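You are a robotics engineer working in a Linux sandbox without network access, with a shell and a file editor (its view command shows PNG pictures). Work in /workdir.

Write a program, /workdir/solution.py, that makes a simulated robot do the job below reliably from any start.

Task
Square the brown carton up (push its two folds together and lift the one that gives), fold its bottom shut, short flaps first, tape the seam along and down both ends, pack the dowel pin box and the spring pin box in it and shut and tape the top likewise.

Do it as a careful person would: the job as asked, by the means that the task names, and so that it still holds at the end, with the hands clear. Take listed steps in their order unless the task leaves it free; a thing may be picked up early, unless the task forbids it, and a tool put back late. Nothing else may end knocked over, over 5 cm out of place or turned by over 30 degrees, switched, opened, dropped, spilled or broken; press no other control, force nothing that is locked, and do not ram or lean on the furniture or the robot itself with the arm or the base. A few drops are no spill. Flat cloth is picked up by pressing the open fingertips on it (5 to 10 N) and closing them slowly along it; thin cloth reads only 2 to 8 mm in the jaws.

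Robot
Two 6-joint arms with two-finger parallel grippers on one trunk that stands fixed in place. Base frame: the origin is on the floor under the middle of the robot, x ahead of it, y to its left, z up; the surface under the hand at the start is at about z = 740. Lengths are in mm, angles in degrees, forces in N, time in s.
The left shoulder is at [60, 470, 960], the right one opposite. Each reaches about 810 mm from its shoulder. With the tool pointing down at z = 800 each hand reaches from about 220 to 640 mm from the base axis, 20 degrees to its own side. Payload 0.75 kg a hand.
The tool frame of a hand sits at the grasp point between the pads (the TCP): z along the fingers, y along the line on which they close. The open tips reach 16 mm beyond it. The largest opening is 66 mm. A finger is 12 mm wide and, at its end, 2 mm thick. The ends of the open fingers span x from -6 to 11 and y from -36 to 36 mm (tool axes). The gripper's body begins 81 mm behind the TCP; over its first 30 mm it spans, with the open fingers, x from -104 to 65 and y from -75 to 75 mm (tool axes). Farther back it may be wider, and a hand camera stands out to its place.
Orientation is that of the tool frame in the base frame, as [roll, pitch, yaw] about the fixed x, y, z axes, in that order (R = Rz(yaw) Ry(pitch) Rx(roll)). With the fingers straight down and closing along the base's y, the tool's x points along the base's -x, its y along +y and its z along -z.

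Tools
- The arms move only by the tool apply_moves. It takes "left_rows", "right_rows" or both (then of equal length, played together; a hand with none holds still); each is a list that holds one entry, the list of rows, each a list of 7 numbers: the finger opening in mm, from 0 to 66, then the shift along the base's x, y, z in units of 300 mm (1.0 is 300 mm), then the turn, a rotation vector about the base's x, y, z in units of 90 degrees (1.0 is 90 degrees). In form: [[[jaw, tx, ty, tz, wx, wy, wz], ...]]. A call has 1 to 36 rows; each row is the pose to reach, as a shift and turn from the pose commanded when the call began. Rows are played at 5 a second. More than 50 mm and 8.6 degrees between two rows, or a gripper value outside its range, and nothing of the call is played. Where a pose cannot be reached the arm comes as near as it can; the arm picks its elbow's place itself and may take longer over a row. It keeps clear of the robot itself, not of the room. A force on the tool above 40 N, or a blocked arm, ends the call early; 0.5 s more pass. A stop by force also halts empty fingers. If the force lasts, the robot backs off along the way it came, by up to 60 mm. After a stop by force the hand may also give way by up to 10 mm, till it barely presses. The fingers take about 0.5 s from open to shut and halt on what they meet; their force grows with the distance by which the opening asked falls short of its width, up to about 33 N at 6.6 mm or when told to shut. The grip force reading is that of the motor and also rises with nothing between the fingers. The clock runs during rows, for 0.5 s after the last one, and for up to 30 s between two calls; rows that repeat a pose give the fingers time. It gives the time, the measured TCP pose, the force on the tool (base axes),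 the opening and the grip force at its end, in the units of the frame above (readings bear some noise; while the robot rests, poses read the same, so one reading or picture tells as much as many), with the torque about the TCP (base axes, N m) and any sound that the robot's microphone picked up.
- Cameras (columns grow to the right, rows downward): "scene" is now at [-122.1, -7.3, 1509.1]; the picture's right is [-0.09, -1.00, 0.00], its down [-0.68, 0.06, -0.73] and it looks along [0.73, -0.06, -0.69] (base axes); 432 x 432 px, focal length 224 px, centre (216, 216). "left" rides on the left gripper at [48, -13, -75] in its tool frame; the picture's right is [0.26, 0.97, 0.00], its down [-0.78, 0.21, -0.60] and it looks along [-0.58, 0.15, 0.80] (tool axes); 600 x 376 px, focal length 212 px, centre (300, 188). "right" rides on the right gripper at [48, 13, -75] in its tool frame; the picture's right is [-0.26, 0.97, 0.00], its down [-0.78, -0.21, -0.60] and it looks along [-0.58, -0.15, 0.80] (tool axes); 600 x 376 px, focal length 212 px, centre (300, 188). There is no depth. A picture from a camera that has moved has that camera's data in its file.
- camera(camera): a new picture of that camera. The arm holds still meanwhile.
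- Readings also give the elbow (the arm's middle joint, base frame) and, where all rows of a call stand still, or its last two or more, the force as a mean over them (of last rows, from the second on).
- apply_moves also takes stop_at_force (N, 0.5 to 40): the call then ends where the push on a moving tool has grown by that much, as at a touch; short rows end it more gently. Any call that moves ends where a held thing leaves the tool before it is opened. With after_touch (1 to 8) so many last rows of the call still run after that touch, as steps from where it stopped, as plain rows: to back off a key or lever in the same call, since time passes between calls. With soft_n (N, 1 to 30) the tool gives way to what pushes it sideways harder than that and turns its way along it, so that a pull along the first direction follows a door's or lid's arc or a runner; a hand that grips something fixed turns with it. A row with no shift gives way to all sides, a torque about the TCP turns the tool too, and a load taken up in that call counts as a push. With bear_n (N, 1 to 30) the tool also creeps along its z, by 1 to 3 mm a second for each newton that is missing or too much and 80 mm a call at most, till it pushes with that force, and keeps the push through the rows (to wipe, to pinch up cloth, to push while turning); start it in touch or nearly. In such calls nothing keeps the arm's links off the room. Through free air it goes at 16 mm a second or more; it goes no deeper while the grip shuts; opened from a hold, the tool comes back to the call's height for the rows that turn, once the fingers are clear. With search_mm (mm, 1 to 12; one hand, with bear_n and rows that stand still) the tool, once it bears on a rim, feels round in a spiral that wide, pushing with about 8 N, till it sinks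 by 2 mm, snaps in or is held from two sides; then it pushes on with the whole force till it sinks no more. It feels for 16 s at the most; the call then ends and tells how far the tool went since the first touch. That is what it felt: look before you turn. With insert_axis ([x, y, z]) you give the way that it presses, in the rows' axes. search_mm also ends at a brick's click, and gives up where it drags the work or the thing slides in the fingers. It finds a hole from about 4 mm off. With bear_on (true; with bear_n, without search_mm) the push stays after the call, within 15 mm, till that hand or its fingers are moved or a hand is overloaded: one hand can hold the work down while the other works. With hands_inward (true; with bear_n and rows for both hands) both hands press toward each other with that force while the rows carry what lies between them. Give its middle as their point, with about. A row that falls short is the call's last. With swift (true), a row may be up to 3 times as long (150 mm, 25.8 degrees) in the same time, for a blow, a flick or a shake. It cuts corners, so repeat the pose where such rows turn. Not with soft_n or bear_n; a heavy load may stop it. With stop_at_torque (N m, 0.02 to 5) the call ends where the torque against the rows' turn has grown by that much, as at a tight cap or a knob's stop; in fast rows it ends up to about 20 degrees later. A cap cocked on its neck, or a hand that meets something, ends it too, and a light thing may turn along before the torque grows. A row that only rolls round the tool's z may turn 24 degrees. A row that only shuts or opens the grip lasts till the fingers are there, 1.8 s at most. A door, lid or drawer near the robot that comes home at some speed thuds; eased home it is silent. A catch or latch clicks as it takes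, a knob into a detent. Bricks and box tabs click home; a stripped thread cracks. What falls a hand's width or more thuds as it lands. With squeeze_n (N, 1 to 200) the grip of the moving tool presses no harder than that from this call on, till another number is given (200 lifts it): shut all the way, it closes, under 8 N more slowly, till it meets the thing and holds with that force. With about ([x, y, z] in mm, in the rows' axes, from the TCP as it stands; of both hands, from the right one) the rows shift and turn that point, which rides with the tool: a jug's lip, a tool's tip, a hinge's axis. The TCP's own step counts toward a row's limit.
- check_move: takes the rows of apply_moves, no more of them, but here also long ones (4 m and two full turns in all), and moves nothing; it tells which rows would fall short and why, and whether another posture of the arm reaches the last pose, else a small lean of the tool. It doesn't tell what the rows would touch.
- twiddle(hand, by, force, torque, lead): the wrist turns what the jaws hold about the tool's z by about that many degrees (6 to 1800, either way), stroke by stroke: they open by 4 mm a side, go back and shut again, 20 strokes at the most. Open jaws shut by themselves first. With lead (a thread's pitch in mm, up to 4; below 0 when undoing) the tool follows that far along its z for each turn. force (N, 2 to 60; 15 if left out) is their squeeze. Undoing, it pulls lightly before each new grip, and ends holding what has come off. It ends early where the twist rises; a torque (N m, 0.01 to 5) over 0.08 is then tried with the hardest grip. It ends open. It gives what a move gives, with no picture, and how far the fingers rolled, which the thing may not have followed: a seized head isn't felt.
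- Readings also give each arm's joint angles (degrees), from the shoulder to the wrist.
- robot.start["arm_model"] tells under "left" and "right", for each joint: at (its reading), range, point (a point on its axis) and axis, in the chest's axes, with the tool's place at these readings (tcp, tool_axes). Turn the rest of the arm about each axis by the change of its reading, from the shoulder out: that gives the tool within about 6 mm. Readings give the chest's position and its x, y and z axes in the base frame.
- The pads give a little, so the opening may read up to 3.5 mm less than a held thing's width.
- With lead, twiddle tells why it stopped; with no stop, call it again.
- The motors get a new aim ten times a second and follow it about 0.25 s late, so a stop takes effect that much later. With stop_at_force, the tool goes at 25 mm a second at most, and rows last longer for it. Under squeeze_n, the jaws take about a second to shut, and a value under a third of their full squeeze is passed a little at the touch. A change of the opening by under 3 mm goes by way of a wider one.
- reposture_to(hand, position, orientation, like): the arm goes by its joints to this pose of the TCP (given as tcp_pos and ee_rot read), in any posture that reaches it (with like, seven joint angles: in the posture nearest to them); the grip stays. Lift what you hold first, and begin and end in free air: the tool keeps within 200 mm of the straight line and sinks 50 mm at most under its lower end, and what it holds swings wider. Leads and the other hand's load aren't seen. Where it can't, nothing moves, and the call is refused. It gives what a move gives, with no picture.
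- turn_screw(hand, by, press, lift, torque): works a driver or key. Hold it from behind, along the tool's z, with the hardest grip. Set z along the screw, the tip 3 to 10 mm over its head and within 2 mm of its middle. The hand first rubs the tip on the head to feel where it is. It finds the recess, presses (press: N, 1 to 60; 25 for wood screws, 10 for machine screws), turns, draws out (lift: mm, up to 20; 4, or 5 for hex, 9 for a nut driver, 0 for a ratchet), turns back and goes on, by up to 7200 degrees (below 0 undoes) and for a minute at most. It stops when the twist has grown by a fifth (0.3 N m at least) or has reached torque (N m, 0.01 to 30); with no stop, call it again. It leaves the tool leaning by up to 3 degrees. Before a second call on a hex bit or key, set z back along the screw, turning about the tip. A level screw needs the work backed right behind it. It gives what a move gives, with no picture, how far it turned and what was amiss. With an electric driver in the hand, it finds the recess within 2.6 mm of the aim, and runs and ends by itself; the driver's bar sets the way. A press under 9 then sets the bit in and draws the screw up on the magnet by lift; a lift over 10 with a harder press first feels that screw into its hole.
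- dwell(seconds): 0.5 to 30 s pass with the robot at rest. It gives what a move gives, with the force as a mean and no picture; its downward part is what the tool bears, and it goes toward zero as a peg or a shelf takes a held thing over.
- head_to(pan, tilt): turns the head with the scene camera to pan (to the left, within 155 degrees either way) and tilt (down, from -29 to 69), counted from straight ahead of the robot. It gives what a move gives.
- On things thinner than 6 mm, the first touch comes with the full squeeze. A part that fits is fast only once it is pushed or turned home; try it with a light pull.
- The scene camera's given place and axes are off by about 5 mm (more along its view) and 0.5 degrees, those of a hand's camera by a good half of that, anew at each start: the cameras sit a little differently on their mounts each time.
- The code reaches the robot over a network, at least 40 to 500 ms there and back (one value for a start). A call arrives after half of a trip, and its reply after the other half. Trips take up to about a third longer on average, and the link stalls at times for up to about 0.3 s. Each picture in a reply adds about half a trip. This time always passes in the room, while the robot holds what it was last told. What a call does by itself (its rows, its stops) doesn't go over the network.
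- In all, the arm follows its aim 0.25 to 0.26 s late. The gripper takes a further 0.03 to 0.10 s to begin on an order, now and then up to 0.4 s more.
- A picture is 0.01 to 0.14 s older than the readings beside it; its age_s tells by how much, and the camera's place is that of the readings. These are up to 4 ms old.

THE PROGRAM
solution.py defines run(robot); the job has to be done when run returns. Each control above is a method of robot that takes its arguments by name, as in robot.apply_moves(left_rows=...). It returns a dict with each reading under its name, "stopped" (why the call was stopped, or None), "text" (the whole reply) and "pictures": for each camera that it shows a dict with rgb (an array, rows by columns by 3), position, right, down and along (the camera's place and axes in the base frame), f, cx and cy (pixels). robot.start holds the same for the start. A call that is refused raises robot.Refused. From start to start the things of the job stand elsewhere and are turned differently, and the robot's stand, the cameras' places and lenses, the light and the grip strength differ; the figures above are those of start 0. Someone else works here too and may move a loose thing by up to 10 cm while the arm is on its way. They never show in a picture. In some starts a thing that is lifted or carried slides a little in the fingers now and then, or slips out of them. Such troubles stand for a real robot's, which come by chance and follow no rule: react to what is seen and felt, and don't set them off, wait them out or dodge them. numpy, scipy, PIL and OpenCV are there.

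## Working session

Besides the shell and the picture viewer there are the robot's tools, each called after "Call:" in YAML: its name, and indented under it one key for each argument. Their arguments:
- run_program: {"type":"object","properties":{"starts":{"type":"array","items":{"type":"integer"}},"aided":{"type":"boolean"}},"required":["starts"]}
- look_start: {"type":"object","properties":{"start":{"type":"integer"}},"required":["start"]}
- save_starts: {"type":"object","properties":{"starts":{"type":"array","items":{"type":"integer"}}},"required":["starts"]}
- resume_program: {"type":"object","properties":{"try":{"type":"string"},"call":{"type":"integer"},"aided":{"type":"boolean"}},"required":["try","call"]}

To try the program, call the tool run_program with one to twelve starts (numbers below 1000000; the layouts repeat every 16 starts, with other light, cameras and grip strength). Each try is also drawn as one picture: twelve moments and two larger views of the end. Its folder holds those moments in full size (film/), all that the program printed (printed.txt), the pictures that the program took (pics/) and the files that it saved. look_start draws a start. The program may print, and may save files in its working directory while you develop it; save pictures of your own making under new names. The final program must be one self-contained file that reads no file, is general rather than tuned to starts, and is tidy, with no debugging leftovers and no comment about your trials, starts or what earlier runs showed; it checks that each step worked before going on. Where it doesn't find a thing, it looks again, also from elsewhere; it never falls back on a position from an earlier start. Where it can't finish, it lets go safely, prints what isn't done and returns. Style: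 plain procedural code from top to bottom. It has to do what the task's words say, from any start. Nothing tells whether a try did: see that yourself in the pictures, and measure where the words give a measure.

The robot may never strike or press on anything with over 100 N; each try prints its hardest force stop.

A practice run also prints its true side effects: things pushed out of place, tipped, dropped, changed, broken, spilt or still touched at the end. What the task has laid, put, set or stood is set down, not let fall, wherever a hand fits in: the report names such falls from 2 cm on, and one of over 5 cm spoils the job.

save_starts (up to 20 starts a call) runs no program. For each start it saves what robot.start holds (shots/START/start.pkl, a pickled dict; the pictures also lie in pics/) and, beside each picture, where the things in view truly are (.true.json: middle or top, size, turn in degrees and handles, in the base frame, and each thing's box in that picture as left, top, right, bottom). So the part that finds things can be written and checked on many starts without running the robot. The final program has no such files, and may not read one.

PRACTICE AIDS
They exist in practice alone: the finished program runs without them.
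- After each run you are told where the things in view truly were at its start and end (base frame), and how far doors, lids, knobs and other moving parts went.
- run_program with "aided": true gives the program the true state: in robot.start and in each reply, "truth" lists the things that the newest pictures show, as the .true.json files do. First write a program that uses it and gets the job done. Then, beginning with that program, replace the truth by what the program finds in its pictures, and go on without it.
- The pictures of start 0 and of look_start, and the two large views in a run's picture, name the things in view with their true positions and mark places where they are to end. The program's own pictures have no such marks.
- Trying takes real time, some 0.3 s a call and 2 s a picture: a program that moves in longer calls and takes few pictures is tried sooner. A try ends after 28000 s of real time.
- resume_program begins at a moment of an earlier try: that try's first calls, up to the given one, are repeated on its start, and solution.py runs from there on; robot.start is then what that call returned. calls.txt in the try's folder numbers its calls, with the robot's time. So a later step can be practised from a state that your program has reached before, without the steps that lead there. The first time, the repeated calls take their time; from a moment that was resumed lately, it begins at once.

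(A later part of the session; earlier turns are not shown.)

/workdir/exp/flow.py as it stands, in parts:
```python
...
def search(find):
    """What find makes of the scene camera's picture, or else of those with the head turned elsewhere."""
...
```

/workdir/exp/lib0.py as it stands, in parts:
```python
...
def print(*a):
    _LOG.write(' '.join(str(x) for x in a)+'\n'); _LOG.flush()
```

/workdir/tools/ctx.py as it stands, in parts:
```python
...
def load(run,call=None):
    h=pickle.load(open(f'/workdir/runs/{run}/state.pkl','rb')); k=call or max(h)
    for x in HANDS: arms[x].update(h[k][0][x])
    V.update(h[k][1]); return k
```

View /workdir/view/e1.png

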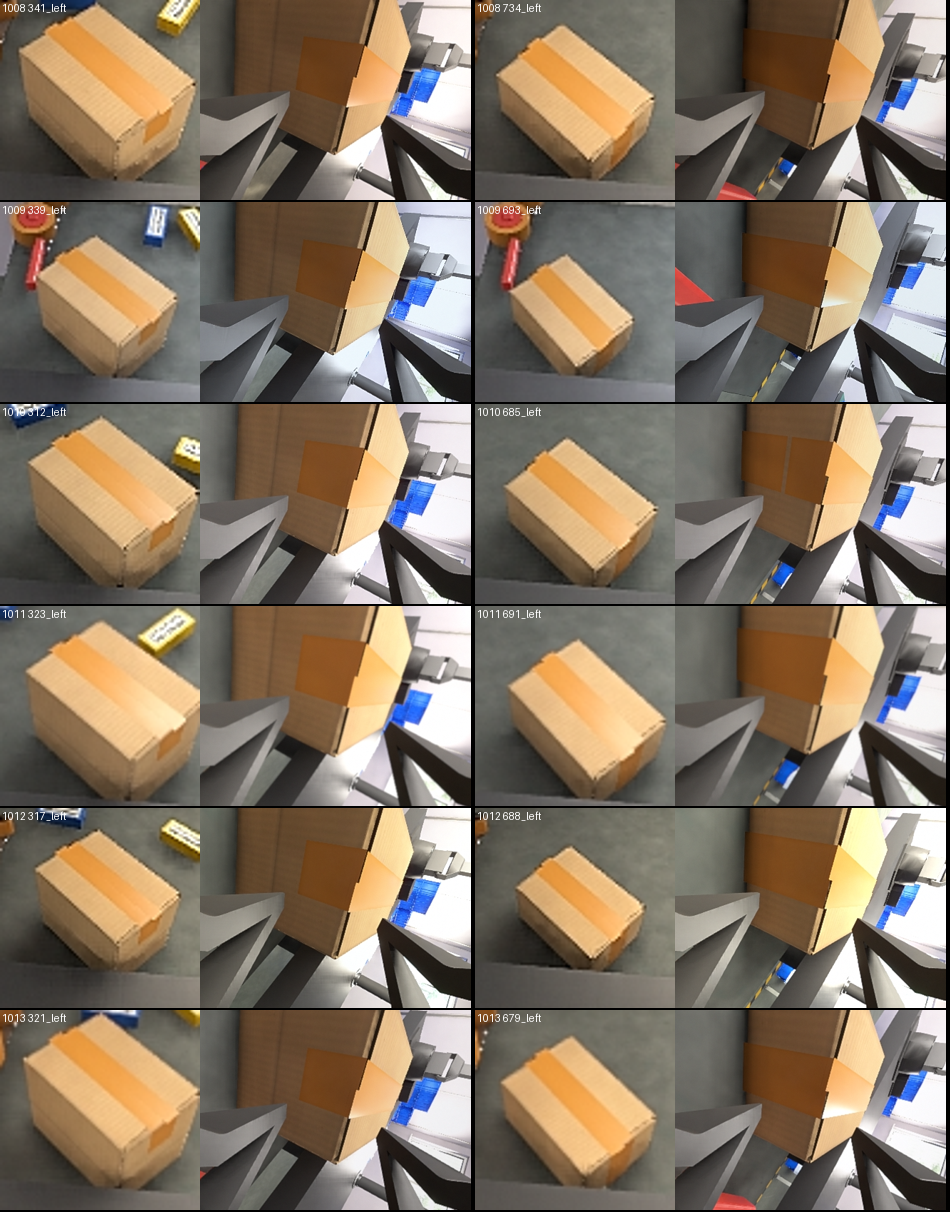

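View /workdir/view/e2.png

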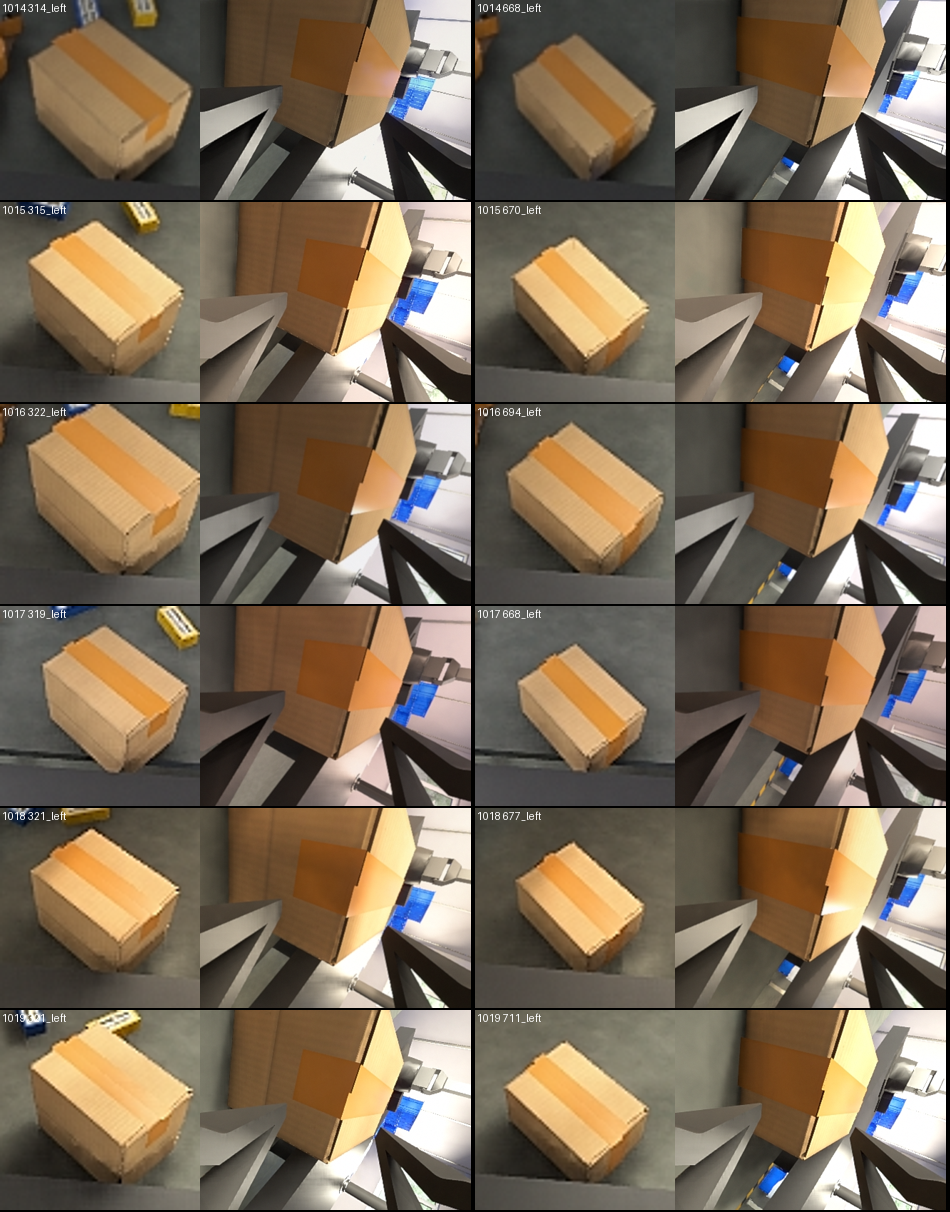

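View /workdir/runs/111_start1010/film.png

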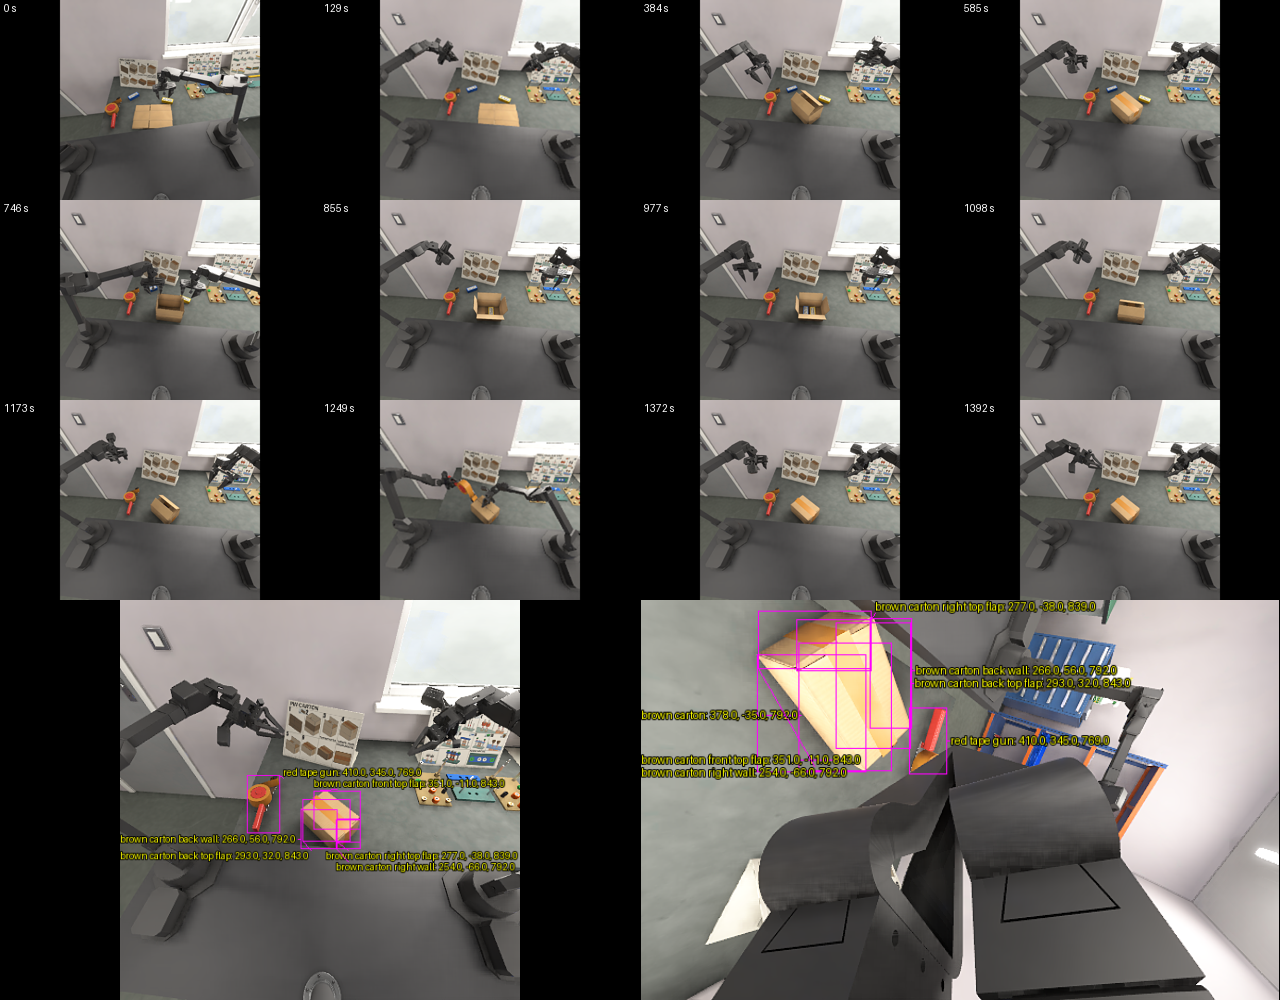

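View /workdir/runs/111_start1009/film.png

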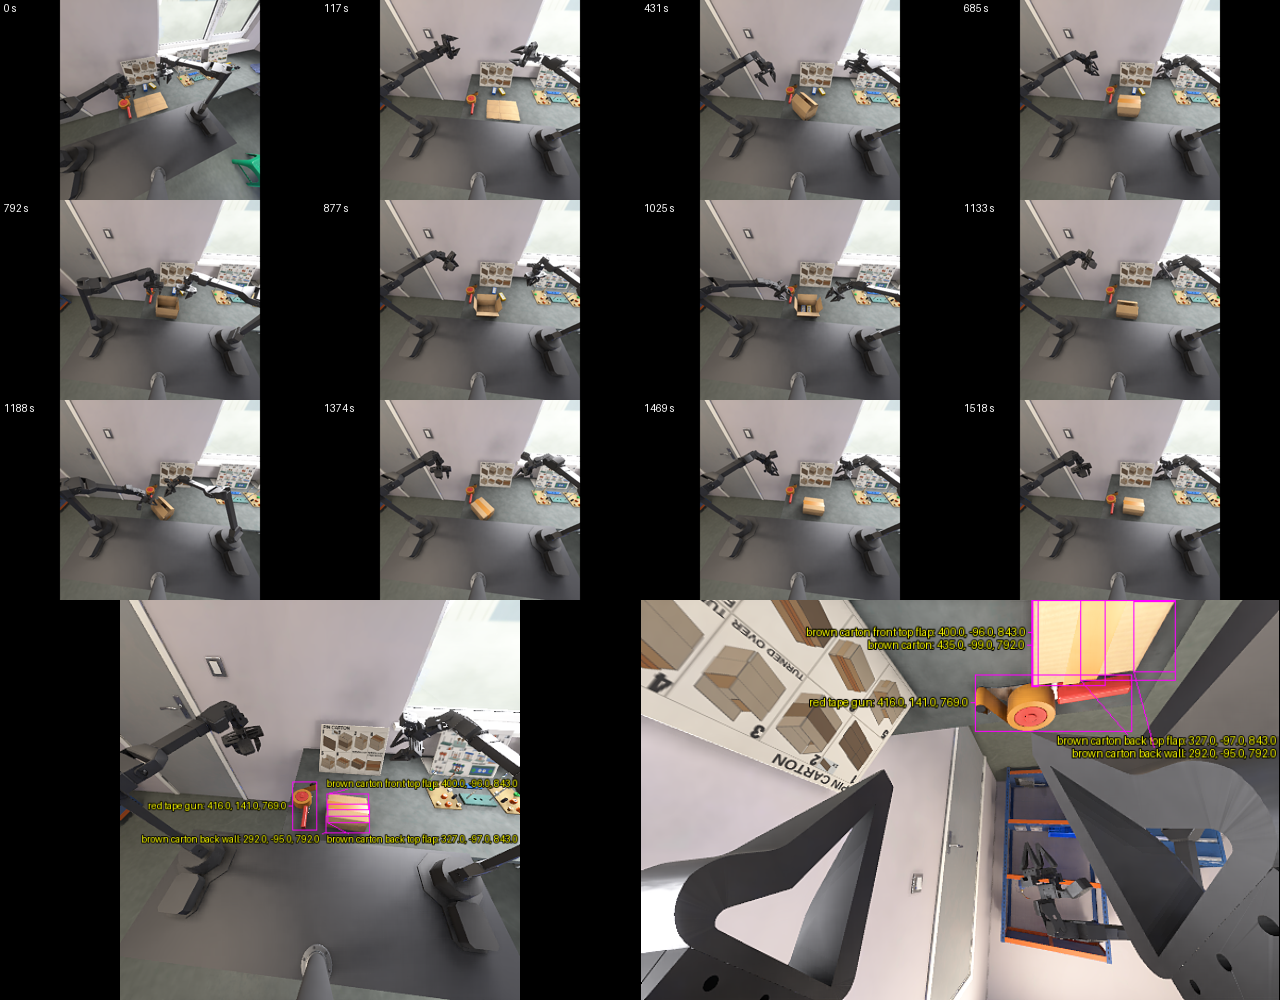

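```bash
cd /workdir && sed -n 1,420p solution.py
```

```text
"""Square a flat carton up, shut and tape its bottom, pack two boxes in it, and shut and tape its top.

Lengths are in mm and angles in degrees, in the base frame. A pose is a position and a matrix of axes.
The file goes from the arms' motion over the hands' work and the pictures to the steps of the job, which run() does in order.
"""
import re
from contextlib import suppress
from itertools import product

import numpy as np
import cv2
from scipy.ndimage import map_coordinates
from scipy.optimize import least_squares
from scipy.spatial.transform import Rotation

X, Y, Z = np.eye(3)
HANDS = ("left", "right")
SIDE = {"left": 1, "right": -1}
SHOULDER = {h: np.array([60.0, 470 * SIDE[h], 960]) for h in HANDS}
LIMITS = np.array([[-172, 172], [-102, 68], [18, 175], [-172, 172], [-103, 124], [-172, 172]], float)
TOOL = np.array([[0, 0, 1], [0, 1, 0], [-1, 0, 0]], float)
SAG = np.array([0, 2.85, 1.05, 4.5, 1.3, 0])
FRICTION = np.array([0.15, 0.25, 0.36, 0.2, 0.27, 0.26])
FRICTION_LOAD = np.array([0, 1.6, 0.47, 0.6, 0, 0])
GIVE = np.array([0.26, 0.19, 0.2, 0.65, 0.54, 4])
LOAD_BEND = np.array([0, 0, 0, 17.5, 16, 0])
NO_LOAD = 0, np.zeros(3)

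state = {"picture shift": np.zeros(2), "heard": ""}
arms = {h: {"load": NO_LOAD, "zero": np.zeros(6)} for h in HANDS}


class Trouble(Exception):
    """A step could not be done."""


def vec(*v):
    return np.array(v, float)


def unit(v):
    return np.asarray(v, float) / np.linalg.norm(v)


def turn(axis, degrees):
    return Rotation.from_rotvec(unit(axis) * np.radians(degrees)).as_matrix()


def rotvec(R):
    return Rotation.from_matrix(R).as_rotvec()


def matrix(w):
    return Rotation.from_rotvec(w).as_matrix()


def angle(R):
    return np.degrees(np.linalg.norm(rotvec(R)))


def sin(d):
    return np.sin(np.radians(d))


def cos(d):
    return np.cos(np.radians(d))


def heading(d):
    return vec(cos(d), sin(d), 0)


def bearing(v):
    return np.degrees(np.arctan2(v[1], v[0]))


def wrap(d, period=360):
    return (d + period / 2) % period - period / 2


def frame(z, y):
    z = unit(z)
    y = unit(y - z * (y @ z))
    return np.column_stack([np.cross(y, z), y, z])


def rx(d):
    return np.array([[1, 0, 0], [0, cos(d), -sin(d)], [0, sin(d), cos(d)]])


def ry(d):
    return np.array([[cos(d), 0, sin(d)], [0, 1, 0], [-sin(d), 0, cos(d)]])


def rz(d):
    return np.array([[cos(d), -sin(d), 0], [sin(d), cos(d), 0], [0, 0, 1]])


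# ---------------------------------------------------------------- arms

def links(hand, q, as_read=False):
    """TCP, tool axes, and each joint's axis and a point on it: where they truly are, or where the robot reads them."""
    s = SIDE[hand]
    q = q if as_read else q + arms[hand]["zero"]
    shoulder = SHOULDER[hand]
    upper = rz(-s * q[0]) @ ry(q[1])
    elbow = shoulder + upper @ [60, 0, 300]
    fore = upper @ ry(q[2] - 90)
    wrist = elbow + 300 * fore[:, 0]
    rolled = fore @ rx(-s * q[3])
    end = rolled @ ry(q[4]) @ rx(-s * q[5])
    axes = np.array([-s * Z, upper[:, 1], upper[:, 1], -s * fore[:, 0], rolled[:, 1], -s * end[:, 0]])
    return wrist + 200 * end[:, 0], end @ TOOL, axes, np.array([shoulder, shoulder, elbow, wrist, wrist, wrist])


def solve(hand, p, R, near=None, flip=False, as_read=False):
    """Joint angles for a pose, in the posture nearest to near; None if it is too far away."""
    s = SIDE[hand]
    w = p - 200 * R[:, 2] - SHOULDER[hand]
    d, a = np.linalg.norm(w), np.hypot(60, 300)
    c1, c2 = (a * a + d * d - 9e4) / (2 * a * d), (a * a + 9e4 - d * d) / (600 * a)
    if max(abs(c1), abs(c2)) > 1:
        return None
    offset = np.degrees(np.arctan2(60, 300))
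    q1 = np.degrees(np.arctan2(np.hypot(w[0], w[1]), w[2]) - np.arccos(c1)) - offset
    q2 = 180 - np.degrees(np.arccos(c2)) + offset
    M = (rz(bearing(w)) @ ry(q1 + q2 - 90)).T @ R @ TOOL.T
    q = vec(-s * bearing(w), q1, q2, -s * np.degrees(np.arctan2(M[1, 0], -M[2, 0])),
            np.degrees(np.arccos(np.clip(M[0, 0], -1, 1))), -s * np.degrees(np.arctan2(M[0, 1], M[0, 2])))
    both = wrap(np.array([q, q * [1, 1, 1, 1, -1, 1] + [0, 0, 0, 180, 0, 180]]) - (0 if as_read else arms[hand]["zero"]))
    if near is None:
        return both[int(flip)]
    return min((near + wrap(c - near) for c in both), key=lambda c: np.abs(c - near).sum())


def slack(q):
    return -99 if q is None else np.minimum(q - LIMITS[:, 0], LIMITS[:, 1] - q).min()


def room(hand, poses, flip=False):
    """The least distance (degrees) from a joint's end, a straight wrist or a stretched elbow along a chain of poses."""
    q, least = None, 99
    for pose in poses:
        q = solve(hand, pose[0], pose[1], q, flip)
        least = min(least, slack(q))
        if q is None:
            break
        least = min(least, (-q[4] if flip else q[4]) - 5, (q[2] - 24) / 4)
    return least


def call(name, **args):
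    reply = getattr(state["robot"], name)(**args)
    if "left_tcp_pos" in reply:
        state["reading"] = reply
    state["heard"] += str(reply.get("heard", ""))
    return reply


def reading(hand, name):
    return np.array(state["reading"][hand + "_" + name], float)


def pose_of(hand):
    return reading(hand, "tcp_pos"), Rotation.from_euler("xyz", reading(hand, "ee_rot"), degrees=True).as_matrix()


def levers(hand, q, point, force=-Z):
    """The torque (N m) that a force at a point of the tool has about each joint."""
    p, R, axes, points = links(hand, q)
    return np.einsum("ij,ij->i", np.cross(p + R @ point - points, force), axes) / 1000


def joints(hand):
    """The measured joint angles, with the bend that the hand's load adds beyond the motors."""
    q = solve(hand, *pose_of(hand), reading(hand, "joint angles")[[0, 1, 3, 4, 5, 6]], as_read=True)
    mass, point = arms[hand]["load"]
    return q + mass * LOAD_BEND * levers(hand, q, point)


def felt(hand):
    return links(hand, joints(hand))[:2]


def goal_of(hand):
    return links(hand, arms[hand]["q"])[:2]


def lag(hand):
    return goal_of(hand)[0] - felt(hand)[0]


def adopt(hand):
    """Take the measured pose as both goal and command, as the robot does after a stop."""
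    arms[hand].update(q=joints(hand), sent=pose_of(hand), way=np.zeros(6), bias=np.zeros(6), trim=np.zeros(3),
                      push=np.zeros(3))


def command(hand):
    """The pose to ask for so that the soft joints come to rest at the goal."""
    arm = arms[hand]
    mass, point = arm["load"]
    own, load = levers(hand, arm["q"], -100 * Z), mass * levers(hand, arm["q"], point)
    droop = SAG * own + (9.81 * GIVE + LOAD_BEND) * load - GIVE * levers(hand, arm["q"], 16 * Z, arm["push"])
    q = arm["q"] + arm["bias"] - droop + (FRICTION + FRICTION_LOAD * np.abs(own + 0.5 * load)) * arm["way"]
    p, R = links(hand, np.clip(q, LIMITS[:, 0] - 2, LIMITS[:, 1] + 1), as_read=True)[:2]
    return p + arm["trim"], R


def between(a, b, t):
    return a[0] + (b[0] - a[0]) * t, matrix(rotvec(b[1] @ a[1].T) * t) @ a[1]


def steps(a, b, step, turn_step):
    return max(1, int(np.ceil(max(np.linalg.norm(b[0] - a[0]) / step, angle(b[1] @ a[1].T) / turn_step) - 1e-6)))


def play(plan, hold=0, pushes=None, may_stop=False, loose=False, **options):
    """Play equally long lists of joint goals; False if the robot stopped early and that was allowed.

    With loose, the rows go on when something slides out from between the fingers."""
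    rows = {h: [arms[h]["sent"]] for h in plan}
    count = len(next(iter(plan.values())))
    for k in range(count):
        aims, n = {}, 1 + int(max(np.abs(plan[h][k] - arms[h]["q"]).max() for h in plan) / 12)
        for h in plan:
            arm = arms[h]
            if pushes and h in pushes:
                arm["push"] = arm["push"] + (pushes[h] - arm["push"]) / (count - k)
            arm["way"] = np.clip(arm["way"] + (plan[h][k] - arm["q"]) / 0.15, -1, 1)
            arm["q"] = plan[h][k]
            aims[h] = command(h)
            n = max(n, steps(rows[h][-1], aims[h], 49, 8.4))
        for h in plan:
            last = rows[h][-1]
            rows[h] += [between(last, aims[h], (i + 1) / n) for i in range(n)]
    rows = {h: r[1:] + r[-1:] * hold for h, r in rows.items()}
    first = 0
    while first < len(next(iter(rows.values()))):
        args = {}
        for h, r in rows.items():
            p0, R0 = arms[h]["sent"]
            part = r[first:first + 36]
            args[h + "_rows"] = [[[float(arms[h]["jaw"]), *((p - p0) / 300).round(6).tolist(),
                                   *(rotvec(R @ R0.T) / (np.pi / 2)).round(6).tolist()] for p, R in part]]
            arms[h]["sent"] = part[-1]
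        reply = call("apply_moves", **args, **options)
        slipped = re.search(r"row (\d+).*left the tool", reply["stopped"] or "")
        if slipped and loose:
            for h in plan:
                arms[h]["sent"] = pose_of(h)
            first += int(slipped.group(1))
        elif reply["stopped"] or "out of reach" in reply["text"]:
            for h in plan:
                adopt(h)
            if may_stop:
                return False
            raise Trouble(reply["stopped"] or "a pose was out of reach")
        else:
            first += 36
    return True


def move(left=None, right=None, step=30, turn_step=6, hold=0, **options):
    """Straight moves through poses (position, axes); None keeps what the hand has."""
    routes = {h: r if isinstance(r, list) else [r] for h, r in zip(HANDS, (left, right)) if r is not None}
    plan = {h: [arms[h]["q"]] for h in routes}
    now = {h: goal_of(h) for h in routes}
    for k in range(max(map(len, routes.values()))):
        then = {}
        for h, r in routes.items():
            pose = (*r[min(k, len(r) - 1)], None, None)
            then[h] = tuple(now[h][i] if pose[i] is None else pose[i] for i in range(2))
        n = max(steps(now[h], then[h], step, turn_step) for h in routes)
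        for h in routes:
            for i in range(n):
                q = solve(h, *between(now[h], then[h], (i + 1) / n), plan[h][-1])
                if slack(q) < 0:
                    raise Trouble(f"the {h} hand cannot reach {then[h][0].round()}")
                plan[h].append(q)
        now = then
    return play({h: p[1:] for h, p in plan.items()}, hold, **options)


def shift(left=None, right=None, **options):
    return move(*[None if d is None else (goal_of(h)[0] + d,) for h, d in zip(HANDS, (left, right))], **options)


def posture(hand, pose, flip=False):
    q = solve(hand, *pose, flip=flip)
    if slack(q) < 0:
        raise Trouble(f"the {hand} hand cannot reach {pose[0].round()}")
    return q


def sweep(ends):
    """Go to joint angles through free air: the TCP along a line where it can, the wrist by its joints."""
    lines = {h: (goal_of(h)[0], links(h, q)[0]) for h, q in ends.items()}
    n = 1 + int(max(max(np.abs(q - arms[h]["q"]).max() / 7, np.linalg.norm(lines[h][1] - lines[h][0]) / 35)
                    for h, q in ends.items()))
    plan = {h: [] for h in ends}
    for h, (p0, p1) in lines.items():
        for t in np.arange(1, n + 1) / n:
            mixed = arms[h]["q"] + (ends[h] - arms[h]["q"]) * t
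            for _ in range(3):
                tcp, _, axes, points = links(h, mixed)
                J = np.radians(np.cross(axes[:3], tcp - points[:3]).T)
                mixed[:3] += np.linalg.solve(J.T @ J + 0.3 * np.eye(3), J.T @ (p0 + (p1 - p0) * t - tcp))
                mixed = np.clip(mixed, LIMITS[:, 0], LIMITS[:, 1])
            plan[h].append(mixed)
    return play(plan)


def swing(left=None, right=None, flip=False):
    return sweep({h: posture(h, pose, flip) for h, pose in zip(HANDS, (left, right)) if pose is not None})


def repose(hand, q, splits=3):
    """Let the robot go to joint angles by its own way, in parts if it must; this also sets its command anew."""
    arm = arms[hand]
    before = dict(arm)
    arm.update(way=np.clip((q - arm["q"]) / 0.15, -1, 1), q=q, bias=np.zeros(6), trim=np.zeros(3), push=np.zeros(3))
    p, R = arm["sent"] = command(hand)
    try:
        call("reposture_to", hand=hand, position=p.tolist(), like=np.insert(q, 2, 0).tolist(),
             orientation=Rotation.from_matrix(R).as_euler("xyz", degrees=True).tolist())
    except state["robot"].Refused as refusal:
        arm.update(before)
        if not splits:
            raise Trouble(f"the {hand} arm cannot change its posture") from refusal
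        midway = (q + arm["q"]) / 2
        midway[4] = np.copysign(max(abs(midway[4]), 25), q[4])
        repose(hand, midway, splits - 1)
        repose(hand, q, splits - 1)


def settle(*hands, tolerance=2, tries=2):
    """Take out what is left between goal and reading, in free air."""
    for _ in range(tries):
        off = [h for h in hands if np.linalg.norm(lag(h)) > tolerance]
        if not off:
            return
        for h in off:
            arm = arms[h]
            error = arm["q"] - joints(h)
            matters = np.abs(error) > [0.12, 0.12, 0.15, 0.3, 0.3, 0.5]
            arm["bias"] = arm["bias"] + 0.7 * error * matters
            arm["way"] = np.where(matters, np.sign(error), arm["way"])
        play({h: [arms[h]["q"]] for h in off})


def jaws(left=None, right=None, wait=3, **options):
    hands = [h for h, j in zip(HANDS, (left, right)) if j is not None]
    for h, j in zip(HANDS, (left, right)):
        if j is not None:
            arms[h]["jaw"] = j
    return play({h: [arms[h]["q"]] for h in hands}, wait, **options)


def press(left=None, right=None, rows=5, hold=0):
    """Let the hands push with these forces (N) where they stand, raising them row by row."""
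    ends = {h: f for h, f in zip(HANDS, (left, right)) if f is not None}
    return play({h: [arms[h]["q"]] * rows for h in ends}, hold, ends)

# ---------------------------------------------------------------- hands

PARK = vec(20, 0, 88)
TABLE = 740
HALF_LONG, HALF_WIDE, HALF_HIGH, FLAP = 101.75, 71.75, 50.5, 71
SHORT_HINGE, TOP = 46.5, 52.3
HEIGHTS = {-1: TABLE + HALF_HIGH + FLAP, 0: TABLE + 73.5, 1: TABLE + 55}
FLAT_TOP, BOX_TOP = TABLE + 10, TABLE + 34


def stance(x, y, course, up):
    """The carton's pose on the table: open top down (-1), lying with an open end toward the robot (0) or top up (1)."""
    a = heading(course)
    c = up * Z if up else np.cross(Z, a)
    return vec(x, y, HEIGHTS[up]), np.column_stack([a, np.cross(c, a), c])


def flat_pose(x, y, course):
    return vec(x, y, FLAT_TOP), rz(course - 90)


def course_of(pose):
    return bearing(pose[1][:, 0])


def apart(a, b, period=360):
    """How far two poses on the table are from each other: in mm and in degrees."""
    return vec(np.linalg.norm((a[0] - b[0])[:2]), abs(wrap(course_of(a) - course_of(b), period)))


def fingertips(point, along, closing):
    R = frame(along, closing)
    return point - 16 * R[:, 2], R


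def tip_of(hand):
    p, R = felt(hand)
    return p + 16 * R[:, 2]


def raised(pose, height):
    return pose[0] + height * Z, pose[1]


def reachable(hand, pose, flip=False, need=8, most=60):
    """The pose, leaning about the fingertips toward the shoulder as far as the arm's reach asks."""
    across, tip = np.cross(Z, SHOULDER[hand] - pose[0]), pose[0] + 16 * pose[1][:, 2]
    options = [turn(across, lean) @ pose[1] for lean in range(0, most + 1, 2)]
    return max(((tip - 16 * R[:, 2], R) for R in options), key=lambda o: min(slack(solve(hand, *o, flip=flip)), need))


def hover(hand, pose, flip=False, height=1010):
    return reachable(hand, raised(pose, max(height - pose[0][2], 0)), flip)


def parked(q):
```

```bash
cd /workdir && grep -n "^def \|^# ---" solution.py | sed -n 150,260p; sed -n '/^def pack_box/,$p' solution.py
```

```text
1691:def obstacles():
1697:def within_grasp(gun):
1704:def right_fallen_gun():
1718:def see_gun(tries=3):
1735:def see_held_gun(expected):
1742:def box_finder(name):
1754:def see_box(name, closely=False):
1770:def flaps_shut():
1775:def seam_taped():
1795:# ---------------------------------------------------------------- the steps of the job
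1797:def let_go():
1809:def gun_rest():
1814:def use_gun(gun, then, work=None):
1830:def bring(place, within):
1841:def work_place(up):
1845:def lay_flat_ready():
1861:def note_boxes():
1869:def get_ready(attempt):
1881:def clear_gun_away(attempt):
1886:def square_carton(attempt):
1900:def turn_over(motion, end, folds):
1918:def stand_on_top(attempt):
1922:def lay_on_side(attempt):
1928:def stand_on_bottom(attempt):
1932:def bend_flaps(motion, flaps, folds, least, most, attempt):
1944:def shut_short_flaps(attempt):
1948:def shut_long_flaps(attempt):
1952:def open_short_flaps(attempt):
1956:def open_long_flaps(attempt):
1960:def lay_strip():
1965:def tape(attempt):
1987:def choose_box(closely):
2000:def fetch_box(closely):
2023:def box_lies_in(slot):
2029:def pack_box(attempt):
2041:def put_gun_home(attempt):
2060:def persist(name, step, tries=5):
2074:def run(robot):
def pack_box(attempt):
    """Fetch a box, unless the last try left one in the carton, and see that it lies there."""
    name, slot = known.get("last taken", (None, 0))
    if not name or name in known["slots"] or not box_lies_in(slot) or see_box(name):
        name, slot = fetch_box(attempt in (1, 2, 4))
        if not box_lies_in(slot):
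            if see_box(name):
                raise Trouble(f"the {name} is not in the carton")
            known["doubts"].append(f"the {name} was set into the carton, but was not seen there")
    known["slots"][name] = slot


def put_gun_home(attempt):
    gun, home = see_gun(), places["gun's home"]
    if (apart(gun, home) > (30, 26)).any():
        if gun_rest() is GUN_ASIDE:
            bring(stance(345, -95, 88, 1), (30, 12))
        use_gun(gun, home)
    if not flaps_shut():
        known["doubts"].append("the top does not look shut at the end")


STEPS = (("getting ready", get_ready), ("clearing the work place", clear_gun_away), ("squaring the carton up", square_carton),
         ("standing it bottom up", stand_on_top), ("folding the bottom's short flaps", shut_short_flaps),
         ("folding the bottom's long flaps", shut_long_flaps), ("taping the bottom", tape), ("laying the carton down", lay_on_side),
         ("standing it upright", stand_on_bottom), ("spreading the short flaps", open_short_flaps),
         ("spreading the long flaps", open_long_flaps), ("packing the first box", pack_box), ("packing the second box", pack_box),
         ("folding the top's short flaps", shut_short_flaps), ("folding the top's long flaps", shut_long_flaps),
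         ("taping the top", tape), ("putting the tape gun back", put_gun_home))


def persist(name, step, tries=5):
    """Do a step; after trouble, let go, look again and do it anew. False if it could not be done."""
    for attempt in range(tries):
        try:
            if attempt or "view" not in known:
                let_go()
                see_carton()
            step(attempt)
            return True
        except (Trouble, state["robot"].Refused) as trouble:
            print(f"Trouble while {name}: {trouble}")
    return False


def run(robot):
    state.update(robot=robot, reading=robot.start)
    for hand in HANDS:
        adopt(hand)
        arms[hand]["jaw"] = 66
    call("head_to", **OUTLOOKS[0])
    for k, (name, step) in enumerate(STEPS):
        if not persist(name, step):
            print("Not done: " + ", ".join(name for name, _ in STEPS[k:]))
            with suppress(Trouble, robot.Refused):
                let_go()
            return
    print("Not sure: " + "; ".join(known["doubts"]) if known["doubts"] else "The carton is packed, shut and taped.")
```

```bash
cd /workdir && ls runs/111_start1010 runs/111_start1010/film; ls runs/111_start1010/pics/*.png | xargs -n1 basename | sort -n | tr '\n' ' '; grep -n "left the tool" runs/111_start1010/calls.txt | head; head -3 runs/111_start1010/calls.txt
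```

```text
runs/111_start1010:
calls.txt
film
film.png
pics
printed.txt
solution.py

runs/111_start1010/film:
00_0s.png
01_129s.png
02_384s.png
03_585s.png
04_746s.png
05_855s.png
06_977s.png
07_1098s.png
08_1173s.png
09_1249s.png
10_1372s.png
11_1392s.png
000_left.png 000_right.png 000_scene.png 008_scene.png 009_scene.png 010_scene.png 018_scene.png 028_scene.png 029_scene.png 036_scene.png 040_scene.png 044_scene.png 048_scene.png 057_scene.png 061_scene.png 065_scene.png 069_scene.png 072_scene.png 073_scene.png 074_scene.png 081_scene.png 122_scene.png 126_scene.png 144_scene.png 145_scene.png 150_scene.png 174_scene.png 179_scene.png 196_scene.png 201_scene.png 221_scene.png 222_scene.png 227_scene.png 242_left.png 251_scene.png 253_scene.png 306_scene.png 307_scene.png 312_left.png 319_scene.png 337_scene.png 342_scene.png 367_scene.png 368_scene.png 372_scene.png 388_scene.png 389_scene.png 394_scene.png 401_scene.png 406_scene.png 413_scene.png 414_scene.png 415_scene.png 419_right.png 426_right.png 429_scene.png 442_scene.png 443_scene.png 448_left.png 458_scene.png 459_scene.png 464_left.png 467_scene.png 474_scene.png 475_scene.png 476_scene.png 480_left.png 487_left.png 490_scene.png 505_scene.png 510_scene.png 532_scene.png 537_scene.png 553_scene.png 558_scene.png 578_scene.png 583_scene.png 597_scene.png 598_scene.png 603_scene.png 621_left.png 630_scene.png 632_scene.png 679_scene.png 680_scene.png 685_left.png 688_scene.png 689_scene.png 1 1.4 s head_to
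2 3.1 s apply_moves
3 4.8 s apply_moves
```

```bash
cd /workdir && cat > tools/inside.py <<'EOF'
"""inside.py RUNPREFIX: per run, the scene view after the last box was set in"""
import sys,glob,json,re,numpy as np
from PIL import Image,ImageDraw
runs=sorted(glob.glob(f'/workdir/runs/{sys.argv[1]}*'))
def pr(j,p):
    d=np.array(p)-j['position']; z=d@j['along']; return j['cx']+j['f']*(d@j['right'])/z,j['cy']+j['f']*(d@j['down'])/z
tiles=[]
for r in runs:
    fs=[f for f in sorted(glob.glob(r+'/pics/*.json'),key=lambda f:int(re.search(r'/(\d+)_',f[len(r):]).group(1))) if 'true' not in f]
    hand=[i for i,f in enumerate(fs) if 'scene' not in f]
    # the last long run of scene pictures follows the packing
    gaps=[(a,b) for a,b in zip(hand,hand[1:]) if b-a>9]
    a,b=gaps[-1]
    f=fs[a+1]; j=json.load(open(f)); u,v=pr(j,(335,0,800))
    im=Image.open(f[:-4]+'png').crop((int(u-45),int(v-45),int(u+45),int(v+40))).resize((270,255),Image.BICUBIC)
    ImageDraw.Draw(im).text((2,2),r[-4:]+' '+f.split('/')[-1][:-5],fill='white'); tiles.append(im)
S=Image.new('RGB',(272*4,257*((len(tiles)+3)//4)))
for i,t in enumerate(tiles): S.paste(t,(272*(i%4),257*(i//4)))
S.save('/workdir/view/a.png')
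EOF
python tools/inside.py 111
python - <<'EOF'
from PIL import Image,ImageDraw
import json,numpy as np
r='/workdir/runs/111_start1010/pics/'
def pr(j,p):
    d=np.array(p)-j['position']; z=d@j['along']; return j['cx']+j['f']*(d@j['right'])/z,j['cy']+j['f']*(d@j['down'])/z
ns=['443','459','467','476','490']
S=Image.new('RGB',(262*5,260))
for i,n in enumerate(ns):
    j=json.load(open(r+n+'_scene.json'));u,v=pr(j,(430,60,780))
    im=Image.open(r+n+'_scene.png').crop((int(u-65),int(v-65),int(u+65),int(v+65))).resize((260,260),Image.BICUBIC)
    ImageDraw.Draw(im).text((2,2),n,fill='red');S.paste(im,(262*i,0))
S.save('/workdir/view/b.png')
EOF
```

```text
(no output)
```

View /workdir/view/a.png

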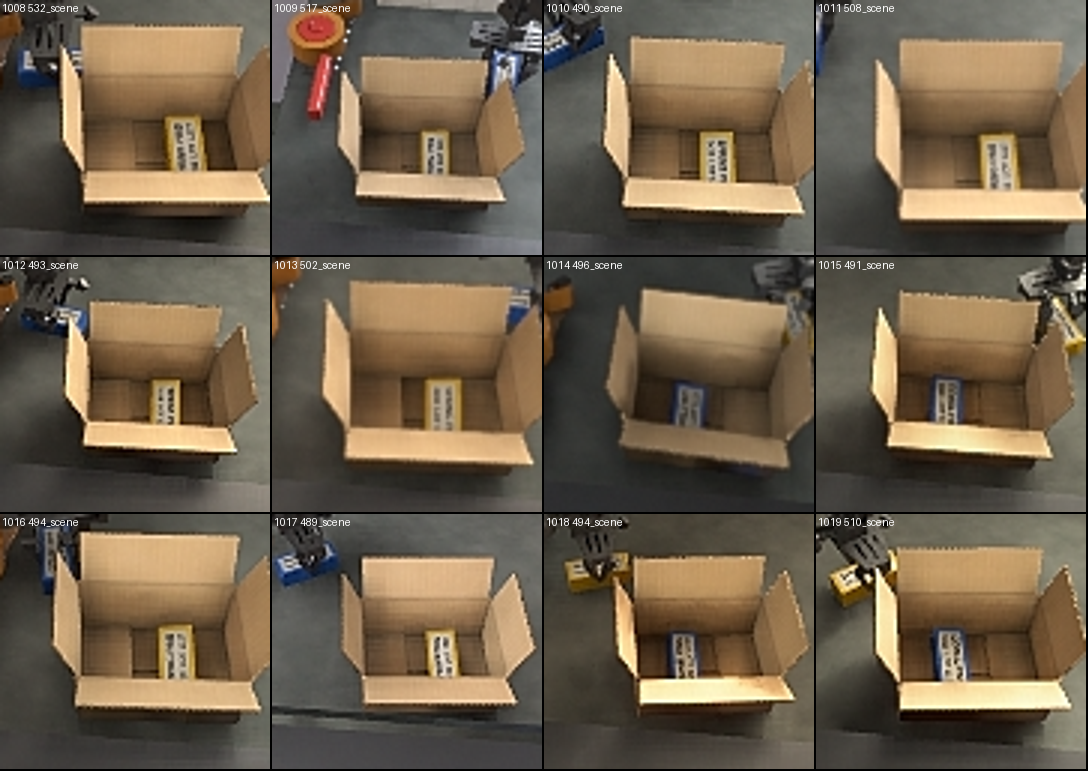

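View /workdir/view/b.png

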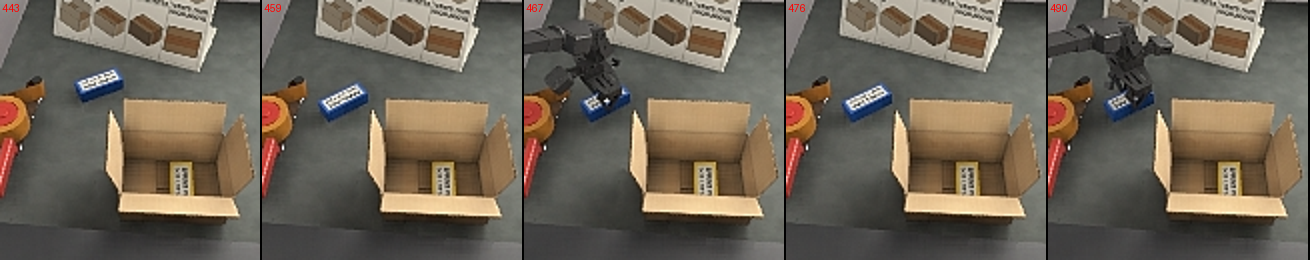

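```bash
cd /workdir && sed -i 's/f=fs\[a+1\]/f=fs[a+2]/' tools/inside.py && python tools/inside.py 111; sed -n '/^def choose_box/,/^def pack_box/p' solution.py
```

```text
def choose_box(closely):
    """The box that is best fetched next, and the plan for it."""
    boxes = {name: see_box(name, closely) or places.get(name) for name in COLOURS if name not in known["slots"]}
    if not any(boxes.values()):
        raise Trouble("a box was not found")
    fixed = gun_blocks(places["gun"]) + open_carton_blocks(known["pose"])
    plans = {name: plan_fetch(box, fixed + [box_block(b) for b in boxes.values() if b and b is not box]) for name, box in boxes.items() if box}
    name = max(plans, key=lambda n: plans[n][0])
    if len(plans[name]) == 1:
        raise Trouble(f"the {name} is out of reach")
    return name, *plans[name][1:4]


def fetch_box(closely):
    """Bring a box within reach, take it and set it into a free half of the carton; its name and that half."""
    bring(work_place(1), (42, 11))
    name, hand, spot, back = choose_box(closely)
    for _ in range(3):
        if np.linalg.norm((spot - places[name][0])[:2]) > 1:
            rake(hand, places[name], spot, box_finder(name))
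            places[name] = spot, places[name][1]
            check_unmoved()
            name, hand, spot, back = choose_box(closely)
    slot = -sum(known["slots"].values()) or SIDE[hand]
    grip = take_box(hand, places.pop(name), back, box_finder(name))
    known["last taken"] = name, slot
    try:
        check_unmoved()
        stow_box(hand, grip, known["pose"], slot, 28 if known["slots"] else 24)
    except Trouble:
        if holds(hand, *BOX_WIDTHS) and arms[hand]["load"] is not NO_LOAD:
            put_box_back(hand, grip)
        raise
    return name, slot


def box_lies_in(slot):
    p, R = pose = see_carton()
    box = find_packed_box(known["view"], pose, (vec(*p[:2], BOX_TOP + 10) + 26 * slot * R[:, 0], rz(course_of(pose) + 90)))
    return box is not None and slot * (box[0] - p) @ R[:, 0] > 0


def pack_box(attempt):
```

View /workdir/view/a.png

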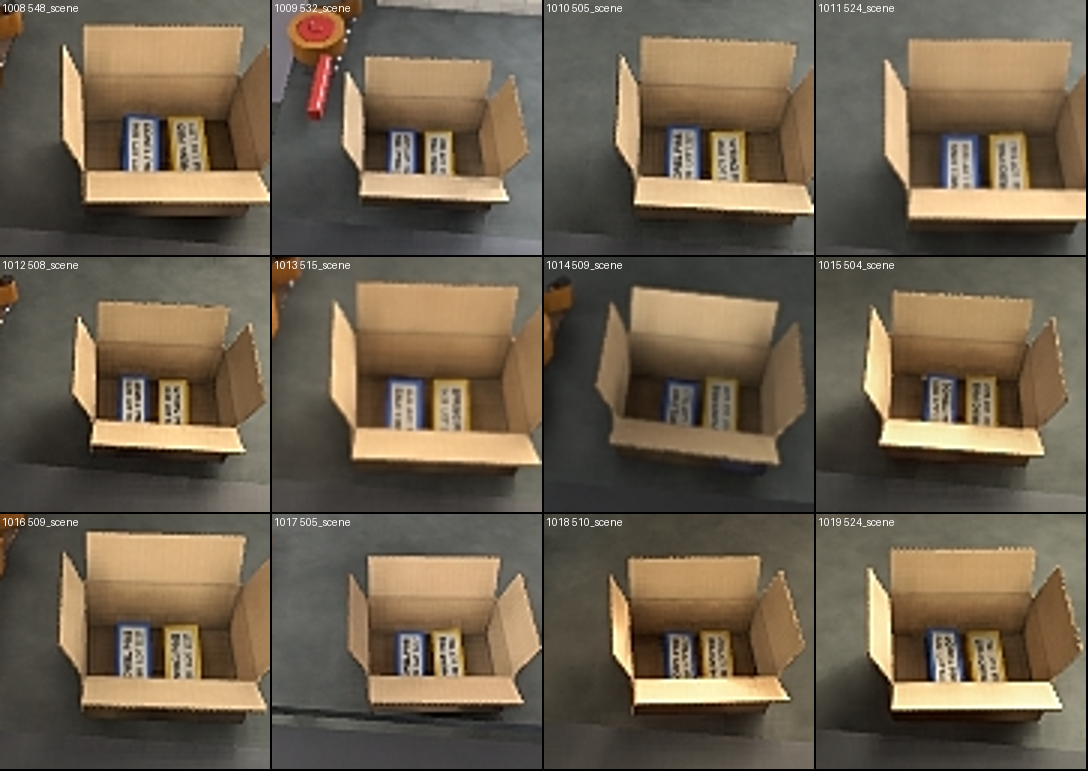

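```bash
cd /workdir && python - <<'EOF'
from PIL import Image,ImageDraw
import json,numpy as np,glob,re
r='/workdir/runs/111_start1014/pics/'
def pr(j,p):
    d=np.array(p)-j['position']; z=d@j['along']; return j['cx']+j['f']*(d@j['right'])/z,j['cy']+j['f']*(d@j['down'])/z
fs=sorted(glob.glob(r+'*_scene.png'))
ns=[f.split('/')[-1][:3] for f in fs]; print(ns)
pick=[ns[1]]+[min(ns,key=lambda n:abs(int(n)-k)) for k in (360,400,509,540)]+[ns[-1]]
S=Image.new('RGB',(402*3,302*2))
for i,n in enumerate(pick):
    j=json.load(open(r+n+'_scene.json'));u,v=pr(j,(330,0,760))
    im=Image.open(r+n+'_scene.png').crop((int(u-80),int(v-70),int(u+80),int(v+50))).resize((400,300),Image.BICUBIC)
    im=im.point(lambda x:int(255*(x/255)**0.7))
    ImageDraw.Draw(im).text((2,2),n,fill='red');S.paste(im,(402*(i%3),302*(i//3)))
S.save('/workdir/view/b.png')
EOF
sed -n '/^def box_block/,/^def stow_box/p' solution.py
```

```text
['000', '007', '008', '009', '016', '026', '027', '034', '038', '042', '046', '055', '059', '063', '067', '070', '071', '072', '079', '120', '124', '142', '143', '148', '173', '178', '196', '201', '221', '222', '227', '253', '255', '308', '309', '321', '341', '346', '371', '372', '376', '394', '395', '400', '407', '412', '421', '422', '423', '438', '439', '440', '450', '464', '465', '480', '481', '496', '509', '514', '537', '542', '558', '563', '582', '583', '588', '612', '614', '662', '663', '671', '672']
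def box_block(box):
    return box, (-55, -22.5, -34), (55, 22.5, 0)


def open_carton_blocks(carton):
    return [(carton, (-104, -74, -60), (104, 74, 60)), (carton, (-100, -94, 85), (100, 135, 122)),
            (carton, (-124, -70, 85), (124, 70, 118)), (carton, (-112, -84, 60), (112, 110, 85))]


def rake_pose(hand, box):
    """Fingertips on a box's top, leaning as far as the reach asks; on a very far box, off its middle."""
    back = (SHOULDER[hand] - box[0]) * [1, 1, 0]
    beyond = max(np.linalg.norm(back) - 700, 0)
    spot = placed(box, np.clip(2 * beyond * unit(back) @ box[1], (-36, -8, 0), (36, 8, 0)))
    return raised(reachable(hand, fingertips(spot + 25 * Z, -Z, np.cross(back, Z)), need=6 - min(beyond / 5, 2), most=50), -25)


def box_grip(hand, top, back, lean=0):
    """Fingers astride a box, the hand's bulky side toward back."""
    return reachable(hand, fingertips(top + 4 * back - BOX_GRIP * Z, turn(back, lean) @ -Z, np.cross(Z, back)), need=5, most=12)


def plan_fetch(box, blocks):
    """Which hand takes a box, with which side, and from where it can; the worth of that plan comes first."""
    best = (-np.inf,)
    spots = [box[0]] + [vec(x, y, BOX_TOP) for x in range(455, 560, 15) for y in range(-270, 271, 20)]
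    rakes = {h: rake_pose(h, box) for h in HANDS}
    for hand, spot in product(HANDS, spots):
        way = np.linalg.norm(spot - box[0])
        far = [np.linalg.norm((p - SHOULDER[hand])[:2]) for p in (box[0], spot)]
        if far[1] > (565 if way else 573) or way > 250 or -way < best[0] or slack(solve(hand, *rakes[hand])) < 0:
            continue
        for back in (box[1][:, 0], -box[1][:, 0]):
            grip = box_grip(hand, spot, back)
            if slack(solve(hand, *grip)) < 4:
                continue
            free = [clearance(grip, HAND_SHAPE, blocks), clearance(grip, FINGER_SHAPE, blocks) + 8]
            if way:
                for t in np.linspace(0.2, 1, 5):
                    free += [clearance((box[0] + t * (spot - box[0]), box[1]), BOX_OUTLINE, blocks) + 8,
                             clearance((rakes[hand][0] + t * (spot - box[0]), rakes[hand][1]), HAND_SHAPE, blocks) + 8]
                free = np.array(free) - 12
            worth = 3 * min(*free, 20) + 12 * min(*free, 8) - 96 - way - 60 * (way > 0) - max(far[0] - 715, 0)
            if worth > best[0]:
                best = worth, hand, spot, back, min(free)
    return best


def rake(hand, box, end, find):
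    """Press the fingertips on a box's top, behind its middle so that it does not tip, and draw it to a place."""
    jaws(**{hand: 66}, wait=0)
    come_over({hand: rake_pose(hand, box)})
    move(**{hand: raised(rake_pose(hand, box), 55)}, step=20)
    settle(hand)
    box = closer_look(hand, find, box, 180)
    way, across = (end - box[0]) * [1, 1, 0], box[1][:, 1]
    first = rake_pose(hand, (vec(*box[0][:2], BOX_TOP) - 7 * (unit(way) @ across) * across, box[1]))
    R = first[1] @ ry(max(np.degrees(np.arccos(-first[1][2, 2])) - 30, 0))
    last = fingertips(placed(first, 16 * Z) + 1.1 * way, R[:, 2], R[:, 1])
    jaws(**{hand: 18}, wait=0)
    move(**{hand: [raised(first, 30), raised(first, 5)]}, step=15)
    move(**{hand: raised(first, -2)}, step=6)
    press(**{hand: -9 * Z})
    move(**{hand: raised(last, -2)}, step=10)
    press(**{hand: 0 * Z}, rows=2)
    shift(**{hand: 40 * Z + lag(hand) * [-1, -1, 0]}, step=10)
    park(hand)


def take_box(hand, box, back, find):
    """Grip a box across and lift it; the pose in which it was gripped."""
    grip = box_grip(hand, box[0], back)
    jaws(**{hand: 66}, wait=0)
    come_over({hand: grip}, height=1000)
    move(**{hand: [reachable(hand, raised(grip, 120)), raised(grip, 75), raised(grip, 42)]})
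    settle(hand)
    box = closer_look(hand, find, box, 180)
    grip = box_grip(hand, box[0], box[1][:, 0] * np.sign(box[1][:, 0] @ back))
    move(**{hand: [raised(grip, 36), grip]}, step=8)
    settle(hand, tolerance=3, tries=1)
    jaws(**{hand: 0}, wait=4)
    if not holds(hand, *BOX_WIDTHS):
        raise Trouble("the fingers did not get the box")
    arms[hand]["load"] = BOX_LOAD
    return grip


def release_box(hand, above):
    arms[hand]["load"] = NO_LOAD
    jaws(**{hand: 50}, wait=3)
    move(**{hand: above}, step=12)
    park(hand)


def put_box_back(hand, grip):
    if apart(goal_of(hand), grip)[0] > 40:
        move(**{hand: hover(hand, goal_of(hand), height=1000)}, step=15)
        swing(**{hand: hover(hand, grip, height=1000)})
    move(**{hand: [raised(grip, min(goal_of(hand)[0][2] - grip[0][2], 60)), grip]}, step=10, may_stop=True)
    release_box(hand, raised(grip, 60))


def stow_box(hand, grip, carton, slot, final):
```

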